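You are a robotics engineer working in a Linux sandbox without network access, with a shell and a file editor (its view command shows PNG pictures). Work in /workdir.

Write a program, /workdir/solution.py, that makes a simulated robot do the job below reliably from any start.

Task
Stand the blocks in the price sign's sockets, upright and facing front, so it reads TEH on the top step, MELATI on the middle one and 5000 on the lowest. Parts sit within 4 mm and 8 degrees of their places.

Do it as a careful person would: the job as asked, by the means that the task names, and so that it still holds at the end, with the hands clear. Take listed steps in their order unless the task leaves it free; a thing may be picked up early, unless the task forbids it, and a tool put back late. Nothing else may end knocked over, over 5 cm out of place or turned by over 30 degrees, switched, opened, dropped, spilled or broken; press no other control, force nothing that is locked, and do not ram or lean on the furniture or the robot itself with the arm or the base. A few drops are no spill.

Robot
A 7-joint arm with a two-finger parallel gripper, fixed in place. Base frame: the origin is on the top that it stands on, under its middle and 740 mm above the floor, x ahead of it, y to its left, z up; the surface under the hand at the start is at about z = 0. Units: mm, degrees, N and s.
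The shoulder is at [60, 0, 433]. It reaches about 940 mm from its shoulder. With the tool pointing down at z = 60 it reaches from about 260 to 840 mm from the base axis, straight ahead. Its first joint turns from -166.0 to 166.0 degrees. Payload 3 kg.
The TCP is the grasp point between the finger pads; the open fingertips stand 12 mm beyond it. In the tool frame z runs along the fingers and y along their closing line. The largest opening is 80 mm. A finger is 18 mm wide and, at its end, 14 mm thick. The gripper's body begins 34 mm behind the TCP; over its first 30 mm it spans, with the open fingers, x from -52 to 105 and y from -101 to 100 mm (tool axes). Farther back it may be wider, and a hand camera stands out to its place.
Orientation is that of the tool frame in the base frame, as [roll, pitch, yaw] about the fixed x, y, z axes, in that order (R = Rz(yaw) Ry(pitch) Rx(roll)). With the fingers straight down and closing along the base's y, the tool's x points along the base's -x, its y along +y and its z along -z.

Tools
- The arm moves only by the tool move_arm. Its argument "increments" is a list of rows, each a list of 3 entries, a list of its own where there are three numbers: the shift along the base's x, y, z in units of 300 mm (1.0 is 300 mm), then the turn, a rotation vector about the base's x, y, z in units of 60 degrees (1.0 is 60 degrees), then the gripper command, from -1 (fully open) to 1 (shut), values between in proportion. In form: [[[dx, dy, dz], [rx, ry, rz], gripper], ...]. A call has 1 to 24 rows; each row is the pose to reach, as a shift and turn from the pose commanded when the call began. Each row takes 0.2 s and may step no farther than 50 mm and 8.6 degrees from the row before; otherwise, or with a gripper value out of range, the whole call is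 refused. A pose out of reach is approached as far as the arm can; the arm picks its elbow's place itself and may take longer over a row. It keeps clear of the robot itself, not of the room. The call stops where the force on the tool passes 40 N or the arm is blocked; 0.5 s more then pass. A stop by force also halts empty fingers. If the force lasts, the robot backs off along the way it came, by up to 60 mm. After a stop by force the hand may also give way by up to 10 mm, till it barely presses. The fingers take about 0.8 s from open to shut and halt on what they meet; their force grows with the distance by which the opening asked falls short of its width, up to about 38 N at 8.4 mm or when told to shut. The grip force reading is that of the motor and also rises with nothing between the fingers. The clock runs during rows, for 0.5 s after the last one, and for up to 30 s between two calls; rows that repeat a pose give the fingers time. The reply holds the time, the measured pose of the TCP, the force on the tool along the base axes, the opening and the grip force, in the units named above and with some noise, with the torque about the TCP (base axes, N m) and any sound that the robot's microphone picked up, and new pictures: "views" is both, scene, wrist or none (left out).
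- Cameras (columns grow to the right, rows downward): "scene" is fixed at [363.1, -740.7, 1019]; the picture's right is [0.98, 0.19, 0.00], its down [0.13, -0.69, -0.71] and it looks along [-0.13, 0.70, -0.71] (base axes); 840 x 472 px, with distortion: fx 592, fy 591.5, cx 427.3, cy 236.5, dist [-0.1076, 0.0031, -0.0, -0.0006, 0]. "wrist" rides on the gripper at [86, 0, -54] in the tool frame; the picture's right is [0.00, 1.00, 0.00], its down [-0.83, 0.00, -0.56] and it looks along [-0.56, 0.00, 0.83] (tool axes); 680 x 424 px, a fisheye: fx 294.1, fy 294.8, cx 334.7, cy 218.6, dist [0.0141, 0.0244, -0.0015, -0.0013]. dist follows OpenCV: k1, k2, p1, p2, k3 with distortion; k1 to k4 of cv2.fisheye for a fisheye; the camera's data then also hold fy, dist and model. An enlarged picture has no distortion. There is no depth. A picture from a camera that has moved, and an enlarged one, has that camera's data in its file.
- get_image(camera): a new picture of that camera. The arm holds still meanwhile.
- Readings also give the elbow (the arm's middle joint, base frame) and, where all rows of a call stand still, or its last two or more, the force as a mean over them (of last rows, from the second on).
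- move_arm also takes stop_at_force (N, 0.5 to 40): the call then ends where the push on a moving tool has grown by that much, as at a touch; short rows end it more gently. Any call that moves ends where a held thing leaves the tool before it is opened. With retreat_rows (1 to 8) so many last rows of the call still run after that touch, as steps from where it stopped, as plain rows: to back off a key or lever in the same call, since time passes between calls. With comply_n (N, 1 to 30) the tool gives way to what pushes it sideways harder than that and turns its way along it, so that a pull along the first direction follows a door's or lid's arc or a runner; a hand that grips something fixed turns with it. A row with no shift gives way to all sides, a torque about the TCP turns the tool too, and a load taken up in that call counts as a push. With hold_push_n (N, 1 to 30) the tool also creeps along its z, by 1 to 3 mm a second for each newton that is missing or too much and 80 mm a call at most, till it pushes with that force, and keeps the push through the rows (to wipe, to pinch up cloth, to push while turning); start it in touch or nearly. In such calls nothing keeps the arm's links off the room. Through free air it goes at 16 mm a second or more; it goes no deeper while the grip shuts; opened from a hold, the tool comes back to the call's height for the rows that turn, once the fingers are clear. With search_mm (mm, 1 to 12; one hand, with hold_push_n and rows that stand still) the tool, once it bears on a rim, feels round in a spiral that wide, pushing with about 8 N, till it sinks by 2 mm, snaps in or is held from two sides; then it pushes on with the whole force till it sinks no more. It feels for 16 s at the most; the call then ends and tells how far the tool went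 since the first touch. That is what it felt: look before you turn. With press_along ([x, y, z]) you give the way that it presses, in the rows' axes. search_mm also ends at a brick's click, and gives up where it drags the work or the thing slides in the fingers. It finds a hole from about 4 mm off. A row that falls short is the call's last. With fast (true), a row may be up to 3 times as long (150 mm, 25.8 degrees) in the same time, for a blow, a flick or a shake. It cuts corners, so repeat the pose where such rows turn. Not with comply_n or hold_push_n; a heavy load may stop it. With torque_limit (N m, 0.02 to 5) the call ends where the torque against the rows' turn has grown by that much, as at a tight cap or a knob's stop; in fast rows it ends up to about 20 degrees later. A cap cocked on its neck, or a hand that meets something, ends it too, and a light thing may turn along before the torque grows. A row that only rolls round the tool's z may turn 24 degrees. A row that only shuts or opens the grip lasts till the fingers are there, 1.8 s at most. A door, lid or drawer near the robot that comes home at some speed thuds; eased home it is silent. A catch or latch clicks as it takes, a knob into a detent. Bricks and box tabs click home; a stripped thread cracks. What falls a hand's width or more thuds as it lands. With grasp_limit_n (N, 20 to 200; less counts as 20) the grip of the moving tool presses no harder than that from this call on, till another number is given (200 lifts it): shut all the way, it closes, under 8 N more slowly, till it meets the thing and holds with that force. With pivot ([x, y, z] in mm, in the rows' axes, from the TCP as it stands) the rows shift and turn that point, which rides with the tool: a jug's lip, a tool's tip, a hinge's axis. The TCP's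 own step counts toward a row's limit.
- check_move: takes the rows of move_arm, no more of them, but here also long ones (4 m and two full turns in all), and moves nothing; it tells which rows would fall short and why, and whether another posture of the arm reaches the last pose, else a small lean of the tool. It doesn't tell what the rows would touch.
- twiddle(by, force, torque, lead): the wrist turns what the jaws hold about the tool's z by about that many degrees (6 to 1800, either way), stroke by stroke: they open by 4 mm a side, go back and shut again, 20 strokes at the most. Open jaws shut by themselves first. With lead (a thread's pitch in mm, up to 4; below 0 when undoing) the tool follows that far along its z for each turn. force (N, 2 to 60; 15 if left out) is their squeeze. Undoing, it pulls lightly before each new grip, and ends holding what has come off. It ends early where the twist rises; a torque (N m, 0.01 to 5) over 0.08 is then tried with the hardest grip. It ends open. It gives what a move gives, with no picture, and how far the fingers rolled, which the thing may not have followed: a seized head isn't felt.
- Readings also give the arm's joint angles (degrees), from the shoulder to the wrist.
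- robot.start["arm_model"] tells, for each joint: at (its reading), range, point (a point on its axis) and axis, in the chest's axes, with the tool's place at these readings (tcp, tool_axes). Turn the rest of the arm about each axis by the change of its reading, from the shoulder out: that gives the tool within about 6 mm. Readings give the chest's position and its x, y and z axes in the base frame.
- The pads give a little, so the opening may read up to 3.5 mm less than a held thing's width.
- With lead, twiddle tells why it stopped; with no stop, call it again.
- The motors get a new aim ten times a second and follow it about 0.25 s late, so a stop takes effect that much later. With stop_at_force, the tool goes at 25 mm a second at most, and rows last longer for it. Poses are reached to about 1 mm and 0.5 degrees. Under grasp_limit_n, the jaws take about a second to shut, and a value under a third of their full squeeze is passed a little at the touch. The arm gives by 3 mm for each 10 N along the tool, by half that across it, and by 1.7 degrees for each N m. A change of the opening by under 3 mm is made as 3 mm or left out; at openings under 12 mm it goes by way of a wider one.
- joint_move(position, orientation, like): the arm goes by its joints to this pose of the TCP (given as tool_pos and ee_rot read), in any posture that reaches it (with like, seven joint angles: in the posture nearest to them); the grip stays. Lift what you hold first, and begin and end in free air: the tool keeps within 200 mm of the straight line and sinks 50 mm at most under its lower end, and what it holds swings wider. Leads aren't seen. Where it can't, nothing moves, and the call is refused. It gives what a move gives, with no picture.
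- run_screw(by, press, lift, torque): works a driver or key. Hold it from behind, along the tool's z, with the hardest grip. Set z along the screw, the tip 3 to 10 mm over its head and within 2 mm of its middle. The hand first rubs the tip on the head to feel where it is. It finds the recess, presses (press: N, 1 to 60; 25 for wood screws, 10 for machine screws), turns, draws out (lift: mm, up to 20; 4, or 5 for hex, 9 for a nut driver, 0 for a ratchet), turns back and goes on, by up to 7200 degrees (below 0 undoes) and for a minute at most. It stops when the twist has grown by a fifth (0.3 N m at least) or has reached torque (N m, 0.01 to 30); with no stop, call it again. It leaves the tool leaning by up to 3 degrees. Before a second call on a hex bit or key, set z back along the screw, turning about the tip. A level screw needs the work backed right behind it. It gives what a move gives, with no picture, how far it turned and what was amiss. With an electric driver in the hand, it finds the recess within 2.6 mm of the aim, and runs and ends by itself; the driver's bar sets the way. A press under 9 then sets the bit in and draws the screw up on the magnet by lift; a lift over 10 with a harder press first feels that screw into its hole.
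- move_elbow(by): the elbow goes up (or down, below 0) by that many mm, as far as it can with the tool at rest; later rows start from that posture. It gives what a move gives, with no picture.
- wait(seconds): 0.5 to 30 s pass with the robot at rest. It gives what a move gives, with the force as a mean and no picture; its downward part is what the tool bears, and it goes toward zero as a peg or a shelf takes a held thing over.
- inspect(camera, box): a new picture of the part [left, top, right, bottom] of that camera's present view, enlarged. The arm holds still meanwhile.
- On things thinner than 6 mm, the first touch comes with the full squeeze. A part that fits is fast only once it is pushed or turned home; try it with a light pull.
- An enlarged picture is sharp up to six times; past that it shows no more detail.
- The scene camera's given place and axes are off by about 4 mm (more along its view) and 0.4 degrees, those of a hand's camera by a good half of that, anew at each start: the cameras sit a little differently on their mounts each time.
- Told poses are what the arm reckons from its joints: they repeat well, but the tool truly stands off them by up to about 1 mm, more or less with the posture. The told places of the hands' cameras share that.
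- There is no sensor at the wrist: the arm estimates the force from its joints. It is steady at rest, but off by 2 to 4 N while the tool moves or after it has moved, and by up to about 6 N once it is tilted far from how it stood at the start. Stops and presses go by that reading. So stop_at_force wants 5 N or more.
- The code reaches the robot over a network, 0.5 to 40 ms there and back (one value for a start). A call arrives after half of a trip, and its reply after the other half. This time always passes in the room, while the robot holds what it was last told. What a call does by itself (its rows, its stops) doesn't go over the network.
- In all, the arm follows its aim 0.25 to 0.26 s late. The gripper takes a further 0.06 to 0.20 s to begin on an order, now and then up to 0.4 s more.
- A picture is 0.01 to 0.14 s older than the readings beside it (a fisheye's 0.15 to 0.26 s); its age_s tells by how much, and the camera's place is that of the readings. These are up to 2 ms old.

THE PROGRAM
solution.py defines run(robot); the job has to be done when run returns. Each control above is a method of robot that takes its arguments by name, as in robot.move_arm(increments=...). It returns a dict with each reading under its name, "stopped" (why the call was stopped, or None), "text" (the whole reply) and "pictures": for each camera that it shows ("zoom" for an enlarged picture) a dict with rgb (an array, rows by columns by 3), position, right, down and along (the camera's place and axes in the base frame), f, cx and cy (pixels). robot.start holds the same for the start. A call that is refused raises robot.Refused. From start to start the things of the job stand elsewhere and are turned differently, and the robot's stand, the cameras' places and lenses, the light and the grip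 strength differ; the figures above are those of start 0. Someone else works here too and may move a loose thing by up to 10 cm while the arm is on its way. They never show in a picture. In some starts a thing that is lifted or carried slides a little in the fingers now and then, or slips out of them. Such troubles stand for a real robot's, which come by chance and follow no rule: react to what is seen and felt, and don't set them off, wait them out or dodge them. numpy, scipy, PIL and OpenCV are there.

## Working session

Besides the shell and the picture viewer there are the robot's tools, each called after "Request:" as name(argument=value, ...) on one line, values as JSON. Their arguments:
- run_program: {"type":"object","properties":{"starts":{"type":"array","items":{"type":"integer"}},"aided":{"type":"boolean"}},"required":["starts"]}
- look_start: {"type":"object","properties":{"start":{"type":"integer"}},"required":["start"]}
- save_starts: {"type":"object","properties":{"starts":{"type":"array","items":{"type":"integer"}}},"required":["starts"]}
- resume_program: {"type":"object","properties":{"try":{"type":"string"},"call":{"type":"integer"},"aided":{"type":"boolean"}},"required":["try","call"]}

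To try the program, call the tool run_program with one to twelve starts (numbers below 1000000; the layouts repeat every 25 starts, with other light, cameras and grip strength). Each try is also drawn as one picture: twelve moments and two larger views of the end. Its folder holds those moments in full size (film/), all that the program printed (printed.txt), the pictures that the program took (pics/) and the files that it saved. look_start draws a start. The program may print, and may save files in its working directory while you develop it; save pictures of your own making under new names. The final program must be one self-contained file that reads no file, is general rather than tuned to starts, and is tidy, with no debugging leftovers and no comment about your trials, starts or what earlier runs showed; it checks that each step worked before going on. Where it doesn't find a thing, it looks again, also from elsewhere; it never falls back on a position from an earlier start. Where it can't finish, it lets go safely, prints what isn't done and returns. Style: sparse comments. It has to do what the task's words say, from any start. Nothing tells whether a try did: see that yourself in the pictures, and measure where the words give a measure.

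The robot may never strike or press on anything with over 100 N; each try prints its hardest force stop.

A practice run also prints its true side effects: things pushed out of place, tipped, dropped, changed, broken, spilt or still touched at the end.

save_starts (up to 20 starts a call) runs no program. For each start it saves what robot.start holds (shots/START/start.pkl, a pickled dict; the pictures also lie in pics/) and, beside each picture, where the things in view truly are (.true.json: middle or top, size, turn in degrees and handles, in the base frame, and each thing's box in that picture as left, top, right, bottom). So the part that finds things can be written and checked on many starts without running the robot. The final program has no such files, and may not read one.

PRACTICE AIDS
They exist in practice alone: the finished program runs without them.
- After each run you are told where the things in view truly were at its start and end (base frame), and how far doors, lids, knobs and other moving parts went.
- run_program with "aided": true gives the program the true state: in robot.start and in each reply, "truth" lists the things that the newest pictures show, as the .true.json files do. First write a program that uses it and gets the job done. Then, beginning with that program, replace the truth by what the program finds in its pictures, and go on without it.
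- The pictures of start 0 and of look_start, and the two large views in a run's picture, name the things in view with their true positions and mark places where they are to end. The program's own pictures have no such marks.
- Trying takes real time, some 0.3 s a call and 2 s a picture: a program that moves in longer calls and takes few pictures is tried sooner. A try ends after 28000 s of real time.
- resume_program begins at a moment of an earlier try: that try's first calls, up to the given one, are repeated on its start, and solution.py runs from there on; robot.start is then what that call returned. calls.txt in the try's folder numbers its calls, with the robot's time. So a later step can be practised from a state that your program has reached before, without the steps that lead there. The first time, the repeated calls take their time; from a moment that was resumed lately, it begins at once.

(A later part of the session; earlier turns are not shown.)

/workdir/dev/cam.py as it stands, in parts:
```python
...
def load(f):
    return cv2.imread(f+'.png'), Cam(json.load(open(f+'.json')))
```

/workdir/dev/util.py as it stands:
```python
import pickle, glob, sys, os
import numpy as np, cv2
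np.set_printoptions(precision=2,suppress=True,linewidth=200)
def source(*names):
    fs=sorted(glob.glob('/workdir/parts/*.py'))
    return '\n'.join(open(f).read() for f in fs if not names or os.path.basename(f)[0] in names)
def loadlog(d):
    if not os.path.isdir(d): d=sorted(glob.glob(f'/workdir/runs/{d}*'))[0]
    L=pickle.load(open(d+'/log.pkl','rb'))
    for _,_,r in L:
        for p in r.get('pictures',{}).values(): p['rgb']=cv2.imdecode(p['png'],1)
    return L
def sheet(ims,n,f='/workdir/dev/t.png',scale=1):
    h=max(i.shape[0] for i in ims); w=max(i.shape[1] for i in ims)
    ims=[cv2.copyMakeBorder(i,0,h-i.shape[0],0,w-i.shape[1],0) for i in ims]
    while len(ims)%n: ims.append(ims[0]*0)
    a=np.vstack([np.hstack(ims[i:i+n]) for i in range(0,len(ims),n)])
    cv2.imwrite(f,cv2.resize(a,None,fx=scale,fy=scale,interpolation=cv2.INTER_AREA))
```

View /workdir/dev/t.png

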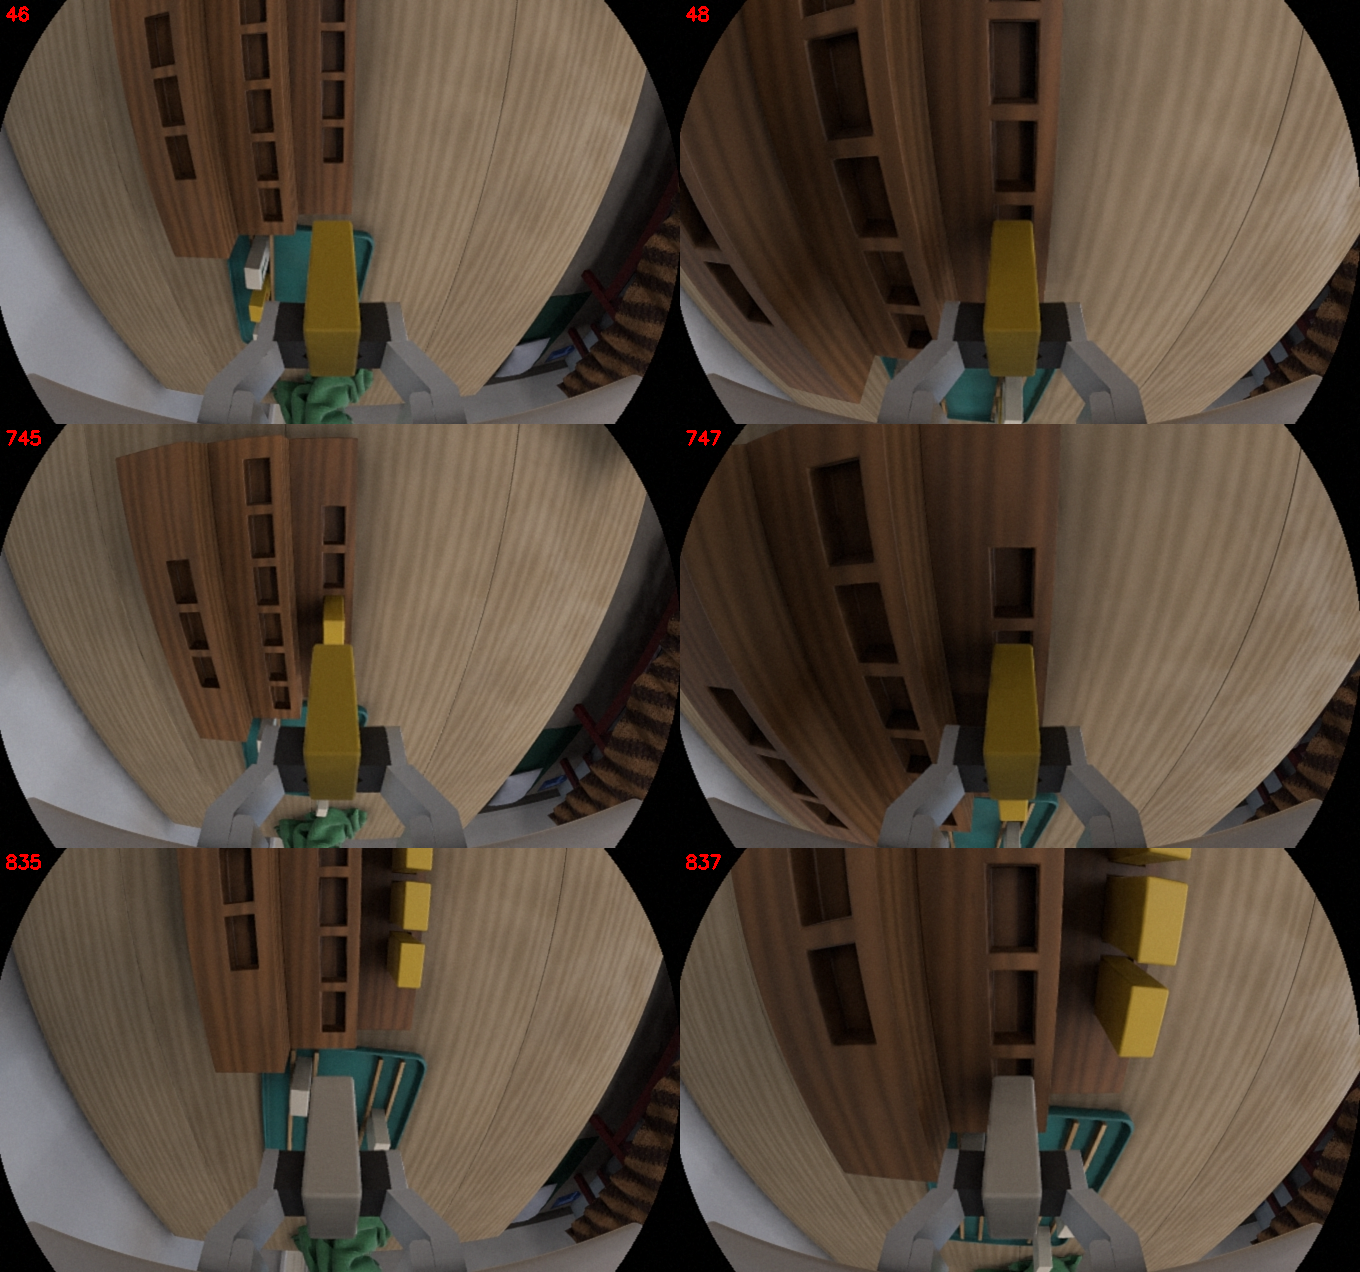

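```bash
cd /workdir/dev && cat > t2.py <<'EOF'
from util import *
L=pickle.load(open(glob.glob('/workdir/runs/018*')[0]+'/log.pkl','rb'))
def show(i):
    n,kw,r=L[i]; k=dict(kw); inc=k.pop('increments',None)
    print(i,n,(len(inc),np.array(inc[-1][0])*300,round(inc[-1][2],2)) if inc else '',{a:b for a,b in k.items() if a not in('like','orientation','position')},r.get('tool_pos'),r.get('wrist_force'),r.get('grip_width'),'|',r.get('stopped'))
for i in range(41,54): show(i)
for i,(n,kw,r) in enumerate(L):
    if 'search_mm' in kw:
        print()
        for j in range(i-2,i+4): show(j)
        print(r['text'].split('\n')[:3], [l for l in r['text'].split('\n') if len(l)>90])
EOF
python3 t2.py | cut -c1-420
```

```text
41 move_arm (1, array([0., 0., 0.]), np.float64(0.2)) {'views': 'wrist'} [766.4, 278.5, 203.0] [0.5, -1.1, 0.2] 31.7 | None
42 move_arm (7, array([  -1.35,    0.54, -151.  ]), np.float64(0.2)) {'stop_at_force': 9.0} [765.9, 278.5, 52.3] [1.0, 0.2, 2.3] 31.7 | None
43 move_arm (1, array([0., 0., 0.]), 1.0) {} [765.8, 278.5, 51.9] [0.9, 0.8, 2.2] 16.0 | None
44 move_arm (7, array([ -0.,   0., 151.]), 1.0) {} [765.5, 278.5, 202.0] [1.0, -0.2, -0.5] 16.0 | None
45 joint_move  {} [484.8, 139.9, 203.8] [1.5, 0.8, 0.4] 16.0 | None
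46 move_arm (1, array([0., 0., 0.]), 1.0) {'views': 'wrist'} [485.0, 140.1, 203.7] [1.4, 0.7, 0.5] 16.0 | None
47 move_arm (5, array([   0.06,   -1.16, -118.93]), 1.0) {'stop_at_force': 9.0} [485.6, 138.8, 84.0] [0.4, -0.1, 2.2] 16.0 | None
48 move_arm (1, array([0., 0., 0.]), 1.0) {'views': 'wrist'} [485.5, 138.8, 84.1] [0.3, -0.1, 2.1] 16.0 | None
49 move_arm (1, array([ 0.72,  1.38, -8.81]), 1.0) {'stop_at_force': 9.0} [485.3, 140.1, 75.6] [0.2, -0.6, 2.4] 16.0 | None
50 move_arm (5, array([  0. ,   0. , -17.5]), 1.0) {'stop_at_force': 18.0} [486.4, 139.8, 61.7] [-4.1, -1.0, 12.1] 16.0 | None
51 move_arm (1, array([0., 0., 0.]), np.float64(0.4)) {} [486.4, 139.8, 61.7] [-0.5, 0.7, 1.8] 23.9 | None
52 move_arm (6, array([  0. ,   0. , 141.6]), np.float64(0.4)) {} [485.6, 139.9, 200.3] [0.4, 1.3, -0.6] 23.9 | None
53 move_arm (1, array([0., 0., 3.]), np.float64(0.4)) {} [485.8, 140.0, 203.0] [0.6, 1.1, -0.8] 23.9 | None

799 move_arm (1, array([ 1.54,  0.42, -8.5 ]), 1.0) {'stop_at_force': 9.0} [549.3, 132.3, 101.5] [0.3, -1.5, 2.5] 16.0 | None
800 move_arm (5, array([  0. ,   0. , -17.5]), 1.0) {'stop_at_force': 18.0} [549.4, 132.0, 96.5] [-0.3, -1.2, 1.2] 16.0 | stopped in row 5: the force on the tool changed by as much as was asked; the commanded pose now lies on the row's line, as far along as the tool got
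801 move_arm (2, array([0., 0., 0.]), 1.0) {'hold_push_n': 8, 'search_mm': 4, 'press_along': [0, 0, -1]} [546.4, 131.8, 87.0] [-2.2, -1.5, 7.8] 16.0 | None
802 move_arm (1, array([0., 0., 0.]), np.float64(0.4)) {} [546.2, 131.9, 86.9] [-1.7, -1.7, -0.1] 23.9 | None
803 move_arm (5, array([  0. ,   0. , 110.1]), np.float64(0.4)) {} [545.0, 131.1, 194.0] [-0.2, -0.9, -0.5] 23.9 | None
804 move_arm (1, array([0. , 0. , 3.1]), np.float64(0.4)) {} [545.4, 130.9, 196.8] [0.0, -1.6, -1.3] 23.9 | None
['t: 1547.7', 'tool_pos: [546.4, 131.8, 87.0]', 'ee_rot: [179.9, 0.3, -134.5]'] []

861 move_arm (1, array([ 0.76, -0.57, -8.33]), 1.0) {'stop_at_force': 9.0} [521.7, 104.2, 101.1] [-1.5, -1.3, 1.3] 16.0 | None
862 move_arm (5, array([  0. ,   0. , -17.5]), 1.0) {'stop_at_force': 18.0} [520.7, 104.3, 95.0] [-0.7, -1.1, 0.6] 16.0 | stopped in row 5: the force on the tool changed by as much as was asked; the commanded pose now lies on the row's line, as far along as the tool got
863 move_arm (2, array([0., 0., 0.]), 1.0) {'hold_push_n': 8, 'search_mm': 4, 'press_along': [0, 0, -1]} [517.7, 104.1, 86.5] [3.6, -6.6, 6.6] 16.0 | None
864 move_arm (1, array([0., 0., 0.]), np.float64(0.4)) {} [517.8, 104.2, 86.4] [-1.4, -1.3, 0.8] 23.9 | None
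865 move_arm (5, array([  0.  ,   0.  , 107.44]), np.float64(0.4)) {} [513.6, 106.2, 191.2] [-0.5, -1.4, -0.3] 23.9 | None
866 move_arm (1, array([0.  , 0.  , 2.74]), np.float64(0.4)) {} [514.5, 106.9, 192.6] [-1.0, -1.5, 0.2] 23.9 | None
['t: 1674.3', 'tool_pos: [517.7, 104.1, 86.5]', 'ee_rot: [-179.3, 0.4, -134.7]'] []

914 move_arm (1, array([ 0.57, -0.28, -8.2 ]), 1.0) {'stop_at_force': 9.0} [494.2, 78.0, 101.9] [-1.2, -0.5, 1.9] 16.0 | None
915 move_arm (5, array([  0. ,   0. , -17.5]), 1.0) {'stop_at_force': 18.0} [494.1, 77.7, 96.6] [-1.2, -0.8, 2.5] 16.0 | stopped in row 5: the force on the tool changed by as much as was asked; the commanded pose now lies on the row's line, as far along as the tool got
916 move_arm (2, array([0., 0., 0.]), 1.0) {'hold_push_n': 8, 'search_mm': 4, 'press_along': [0, 0, -1]} [493.9, 77.9, 88.2] [-0.2, -0.7, 0.7] 16.0 | stopped in row 2: it sank and bears again, or is held from two sides; the commanded pose is now the measured one
917 move_arm (1, array([0., 0., 0.]), np.float64(0.4)) {} [493.9, 77.9, 88.2] [0.0, -0.8, 0.7] 23.9 | None
918 move_arm (5, array([  0. ,   0. , 108.7]), np.float64(0.4)) {} [493.2, 77.8, 197.1] [-0.1, -1.2, -1.4] 23.9 | None
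919 move_arm (1, array([0., 0., 0.]), np.float64(0.4)) {'views': 'wrist'} [493.4, 77.9, 196.8] [-0.3, -1.5, -1.5] 23.9 | None
['t: 1773.1', 'tool_pos: [493.9, 77.9, 88.2]', 'ee_rot: [-179.7, 0.0, -134.5]'] ['stopped in row 2: it sank and bears again, or is held from two sides; the commanded pose is now the measured one']
```

```bash
cd /workdir/dev && cat truth.py | head -30; cat p5.py | head -60; python3 - <<'EOF'
import pickle,numpy as np
L=pickle.load(open('layouts.pkl','rb'))
print(type(L), list(L.items())[0] if isinstance(L,dict) else L[0])
EOF
```

```text
TRUTH={0: {'stepped sign stand': {'centre': [315.0, 190.0], 'yaw': -90.0}, 'teal letter tray': {'centre': [288.31, 477.77], 'yaw': -94.25}, 'blue letter tray': {'centre': [294.56, -105.01], 'yaw': -87.4}}, 1: {'stepped sign stand': {'centre': [324.0, 286.0], 'yaw': -89.0}, 'teal letter tray': {'centre': [289.03, 572.03], 'yaw': -88.89}, 'blue letter tray': {'centre': [295.5, 17.49], 'yaw': -88.01}}, 2: {'stepped sign stand': {'centre': [487.0, 58.0], 'yaw': -135.0}, 'blue letter tray': {'centre': [284.49, -139.82], 'yaw': -133.52}, 'teal letter tray': {'centre': [671.19, 257.66], 'yaw': -141.83}}, 3: {'stepped sign stand': {'centre': [279.0, 281.0], 'yaw': -86.0}, 'teal letter tray': {'centre': [309.6, 577.88], 'yaw': -96.3}, 'blue letter tray': {'centre': [308.5, 4.98], 'yaw': -86.03}}, 4: {'stepped sign stand': {'centre': [470.0, 63.0], 'yaw': -136.0}, 'blue letter tray': {'centre': [284.12, -142.49], 'yaw': -130.56}, 'teal letter tray': {'centre': [678.75, 264.32], 'yaw': -130.37}}, 5: {'stepped sign stand': {'centre': [497.0, 60.0], 'yaw': -129.0}, 'blue letter tray': {'centre': [287.49, -128.75], 'yaw': -128.28}, 'teal letter tray': {'centre': [695.14, 291.5], 'yaw': -146.54}}, 6: {'stepped sign stand': {'centre':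 [309.0, 200.0], 'yaw': -85.0}, 'teal letter tray': {'centre': [332.04, 501.55], 'yaw': -86.9}, 'blue letter tray': {'centre': [300.95, -104.36], 'yaw': -85.73}}, 7: {'stepped sign stand': {'centre': [284.0, 384.0], 'yaw': -84.0}, 'teal letter tray': {'centre': [304.21, 707.0], 'yaw': -98.22}, 'blue letter tray': {'centre': [292.06, 105.27], 'yaw': -83.42}}, 8: {'stepped sign stand': {'centre': [322.0, 288.0], 'yaw': -97.0}, 'teal letter tray': {'centre': [310.15, 583.24], 'yaw': -69.88}, 'blue letter tray': {'centre': [298.98, -8.51], 'yaw': -86.92}}, 9: {'stepped sign stand': {'centre': [571.0, 116.0], 'yaw': 126.0}, 'blue letter tray': {'centre': [342.49, -5.99], 'yaw': -122.22}, 'teal letter tray': {'centre': [708.02, 344.95], 'yaw': -153.76}}, 10: {'stepped sign stand': {'centre': [497.0, 59.0], 'yaw': -133.0}, 'blue letter tray': {'centre': [277.22, -144.97], 'yaw': -128.79}, 'teal letter tray': {'centre': [714.93, 276.52], 'yaw': -149.0}}, 11: {'stepped sign stand': {'centre': [533.0, 94.0], 'yaw': -131.0}, 'blue letter tray': {'centre': [307.97, -107.0], 'yaw': -139.06}, 'teal letter tray': {'centre': [739.33, 322.68], 'yaw': -150.87}}, 12: {'stepped sign stand': {'centre': [544.0, 73.0], 'yaw': -150.0}, 'blue letter tray': {'centre': [323.5, -90.5], 'yaw': -134.99}, 'teal letter tray': {'centre': [724.05, 313.01], 'yaw': -133.44}}, 13: {'stepped sign stand': {'centre': [305.0, 282.0], 'yaw': -88.0}, 'teal letter tray': {'centre': [295.01, 584.03], 'yaw': -90.28}, 'blue letter tray': {'centre': [291.23, 9.12], 'yaw': -84.42}}, 14: {'stepped sign stand': {'centre': [302.0, 187.0], 'yaw': -95.0}, 'teal letter tray': {'centre': [302.71, 493.5], 'yaw': -100.8}, 'blue letter tray': {'centre': [297.93, -101.18], 'yaw': -86.62}}, 15: {'stepped sign stand': {'centre': [257.0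, 289.0], 'yaw': -92.0}, 'teal letter tray': {'centre': [292.15, 599.85], 'yaw': -99.24}, 'blue letter tray': {'centre': [292.5, 15.0], 'yaw': -90.0}}, 16: {'stepped sign stand': {'centre': [499.0, 53.0], 'yaw': -135.0}, 'blue letter tray': {'centre': [289.99, -145.69], 'yaw': -130.85}, 'teal letter tray': {'centre': [708.1, 275.52], 'yaw': -147.8}}, 17: {'stepped sign stand': {'centre': [302.0, 294.0], 'yaw': -83.0}, 'teal letter tray': {'centre': [293.49, 604.51], 'yaw': -89.4}, 'blue letter tray': {'centre': [297.27, 13.5], 'yaw': -89.64}}, 18: {'stepped sign stand': {'centre': [255.0, 381.0], 'yaw': -86.0}, 'teal letter tray': {'centre': [290.29, 672.62], 'yaw': -96.45}, 'blue letter tray': {'centre': [295.3, 109.49], 'yaw': -87.85}}, 19: {'stepped sign stand': {'centre': [280.0, 393.0], 'yaw': -98.0}, 'teal letter tray': {'centre': [309.2, 705.49], 'yaw': -95.48}, 'blue letter tray': {'centre': [295.94, 116.66], 'yaw': -87.65}}, 20: {'stepped sign stand': {'centre': [391.0, 30.0], 'yaw': -137.0}, 'blue letter tray': {'centre': [216.94, -184.48], 'yaw': -130.46}, 'teal letter tray': {'centre': [636.14, 209.5], 'yaw': -142.96}}, 21: {'stepped sign stand': {'centre': [396.0, -299.0], 'yaw': -175.0}, 'blue letter tray': {'centre': [102.45, -289.79], 'yaw': -160.59}, 'teal letter tray': {'centre': [707.02, -305.91], 'yaw': 177.24}}, 22: {'stepped sign stand': {'centre': [492.0, 73.0], 'yaw': -133.0}, 'blue letter tray': {'centre': [296.37, -138.65], 'yaw': -120.23}, 'teal letter tray': {'centre': [713.62, 270.51], 'yaw': -118.32}}, 23: {'stepped sign stand': {'centre': [306.0, -98.0], 'yaw': -91.0}, 'teal letter tray': {'centre': [316.5, 206.02], 'yaw': -87.41}, 'blue letter tray': {'centre': [290.87, -396.9], 'yaw': -83.3}}, 24: {'stepped sign stand': {'centre': [446.0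, -319.0], 'yaw': 179.0}, 'blue letter tray': {'centre': [174.6, -289.77], 'yaw': 173.46}, 'teal letter tray': {'centre': [727.5, -285.39], 'yaw': -177.89}}}
from p1 import *
def go(s,q,held=None):
    sp=Space(s.scene.room+[EVERYTHING],32,held); a=s.arm.joints
    way=sp.route(a,q)
    if way is None:
        ends=np.array([a,q]); print('NOROUTE',ends.round(),forward(ends)[0][:,:3,3].round(),forward(ends)[0][:,:3,2],sp.hand_gap(forward(ends)[0]),sp.arm_gap(ends)); 
    else: s.log.append('%d'%len(way))
    s.arm.joints=q
FakeJob.go=go
for n in map(int,sys.argv[1:]):
    j=FakeJob(fake_scene(n)); t0=time.time()
    while j.due() and len(j.log)<80 and j.fetch(): pass
    print(n,'left',j.unfilled(),'%.0fs'%(time.time()-t0),' '.join(j.log),flush=True)
<class 'dict'> (0, [{'name': 'stepped sign stand', 'centre': [315.0, 190.0, 45.0], 'size': [250.0, 150.0, 90.0], 'yaw': -90.0, 'tilt': 0, 'foot_top_z': [0.0, 90.0], 'box': [50, 57, 244, 209]}, {'name': 'letter block', 'centre': [251.0, -78.0, 31.0], 'size': [30.0, 16.0, 54.0], 'yaw': -87.0, 'tilt': 0, 'foot_top_z': [4.0, 58.0], 'box': [-8, 105, 30, 132]}, {'name': 'letter block', 'centre': [244.0, 452.0, 31.0], 'size': [30.0, 16.0, 54.0], 'yaw': -94.0, 'tilt': 0, 'foot_top_z': [4.0, 58.0], 'box': [320, 49, 353, 69]}, {'name': 'letter block', 'centre': [333.0, -16.0, 31.0], 'size': [30.0, 16.0, 54.0], 'yaw': -87.0, 'tilt': 0, 'foot_top_z': [4.0, 58.0], 'box': [29, 147, 64, 173]}, {'name': 'letter block', 'centre': [333.0, 503.0, 31.0], 'size': [30.0, 16.0, 54.0], 'yaw': -94.0, 'tilt': 0, 'foot_top_z': [4.0, 58.0], 'box': [365, 123, 400, 154]}, {'name': 'letter block', 'centre': [341.0, -190.0, 31.0], 'size': [30.0, 16.0, 54.0], 'yaw': -87.0, 'tilt': 0, 'foot_top_z': [4.0, 58.0], 'box': [-14, 161, 15, 183]}, {'name': 'letter block',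 'centre': [252.0, 568.0, 31.0], 'size': [30.0, 16.0, 54.0], 'yaw': -94.0, 'tilt': 0, 'foot_top_z': [4.0, 58.0], 'box': [422, 61, 467, 86]}, {'name': 'letter block', 'centre': [253.0, -136.0, 31.0], 'size': [30.0, 16.0, 54.0], 'yaw': -87.0, 'tilt': 0, 'foot_top_z': [4.0, 58.0], 'box': [-10, 119, -2, 134]}, {'name': 'letter block', 'centre': [324.0, 388.0, 31.0], 'size': [30.0, 16.0, 54.0], 'yaw': -94.0, 'tilt': 0, 'foot_top_z': [4.0, 58.0], 'box': [261, 117, 296, 146]}, {'name': 'letter block', 'centre': [336.0, -74.0, 31.0], 'size': [30.0, 16.0, 54.0], 'yaw': -87.0, 'tilt': 0, 'foot_top_z': [4.0, 58.0], 'box': [12, 153, 43, 177]}, {'name': 'number block', 'centre': [337.0, 561.0, 31.0], 'size': [30.0, 16.0, 54.0], 'yaw': -94.0, 'tilt': 0, 'foot_top_z': [4.0, 58.0], 'box': [410, 129, 449, 159]}, {'name': 'number block', 'centre': [248.0, 510.0, 31.0], 'size': [30.0, 16.0, 54.0], 'yaw': -94.0, 'tilt': 0, 'foot_top_z': [4.0, 58.0], 'box': [374, 54, 413, 76]}, {'name': 'number block', 'centre': [256.0, -194.0, 31.0], 'size': [30.0, 16.0, 54.0], 'yaw': -87.0, 'tilt': 0, 'foot_top_z': [4.0, 58.0]}, {'name': 'number block', 'centre': [329.0, 446.0, 31.0], 'size': [30.0, 16.0, 54.0], 'yaw': -94.0, 'tilt': 0, 'foot_top_z': [4.0, 58.0], 'box': [315, 120, 345, 149]}, {'name': 'teal letter tray', 'centre': [291.0, 478.0, 7.0], 'size': [240.0, 165.0, 13.0], 'yaw': -94.0, 'tilt': 0, 'foot_top_z': [0.0, 13.0], 'box': [246, 22, 479, 173]}, {'name': 'green t-shirt', 'centre': [267.0, 753.0, 37.0], 'corners': [[171.0, 727.0, 7.0], [196.0, 645.0, 8.0], [379.0, 772.0, 10.0], [336.0, 855.0, 6.0]], 'top_z': 136.0, 'own_corners': [[257.0, 669.0, 2.0], [239.0, 759.0, 2.0], [368.0, 769.0, 1.0], [192.0, 695.0, 1.0]], 'lies_open': 0.17, 'neck': [336.0, 840.0, 7.0], 'box': [479, 6, 651, 186]}])
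```

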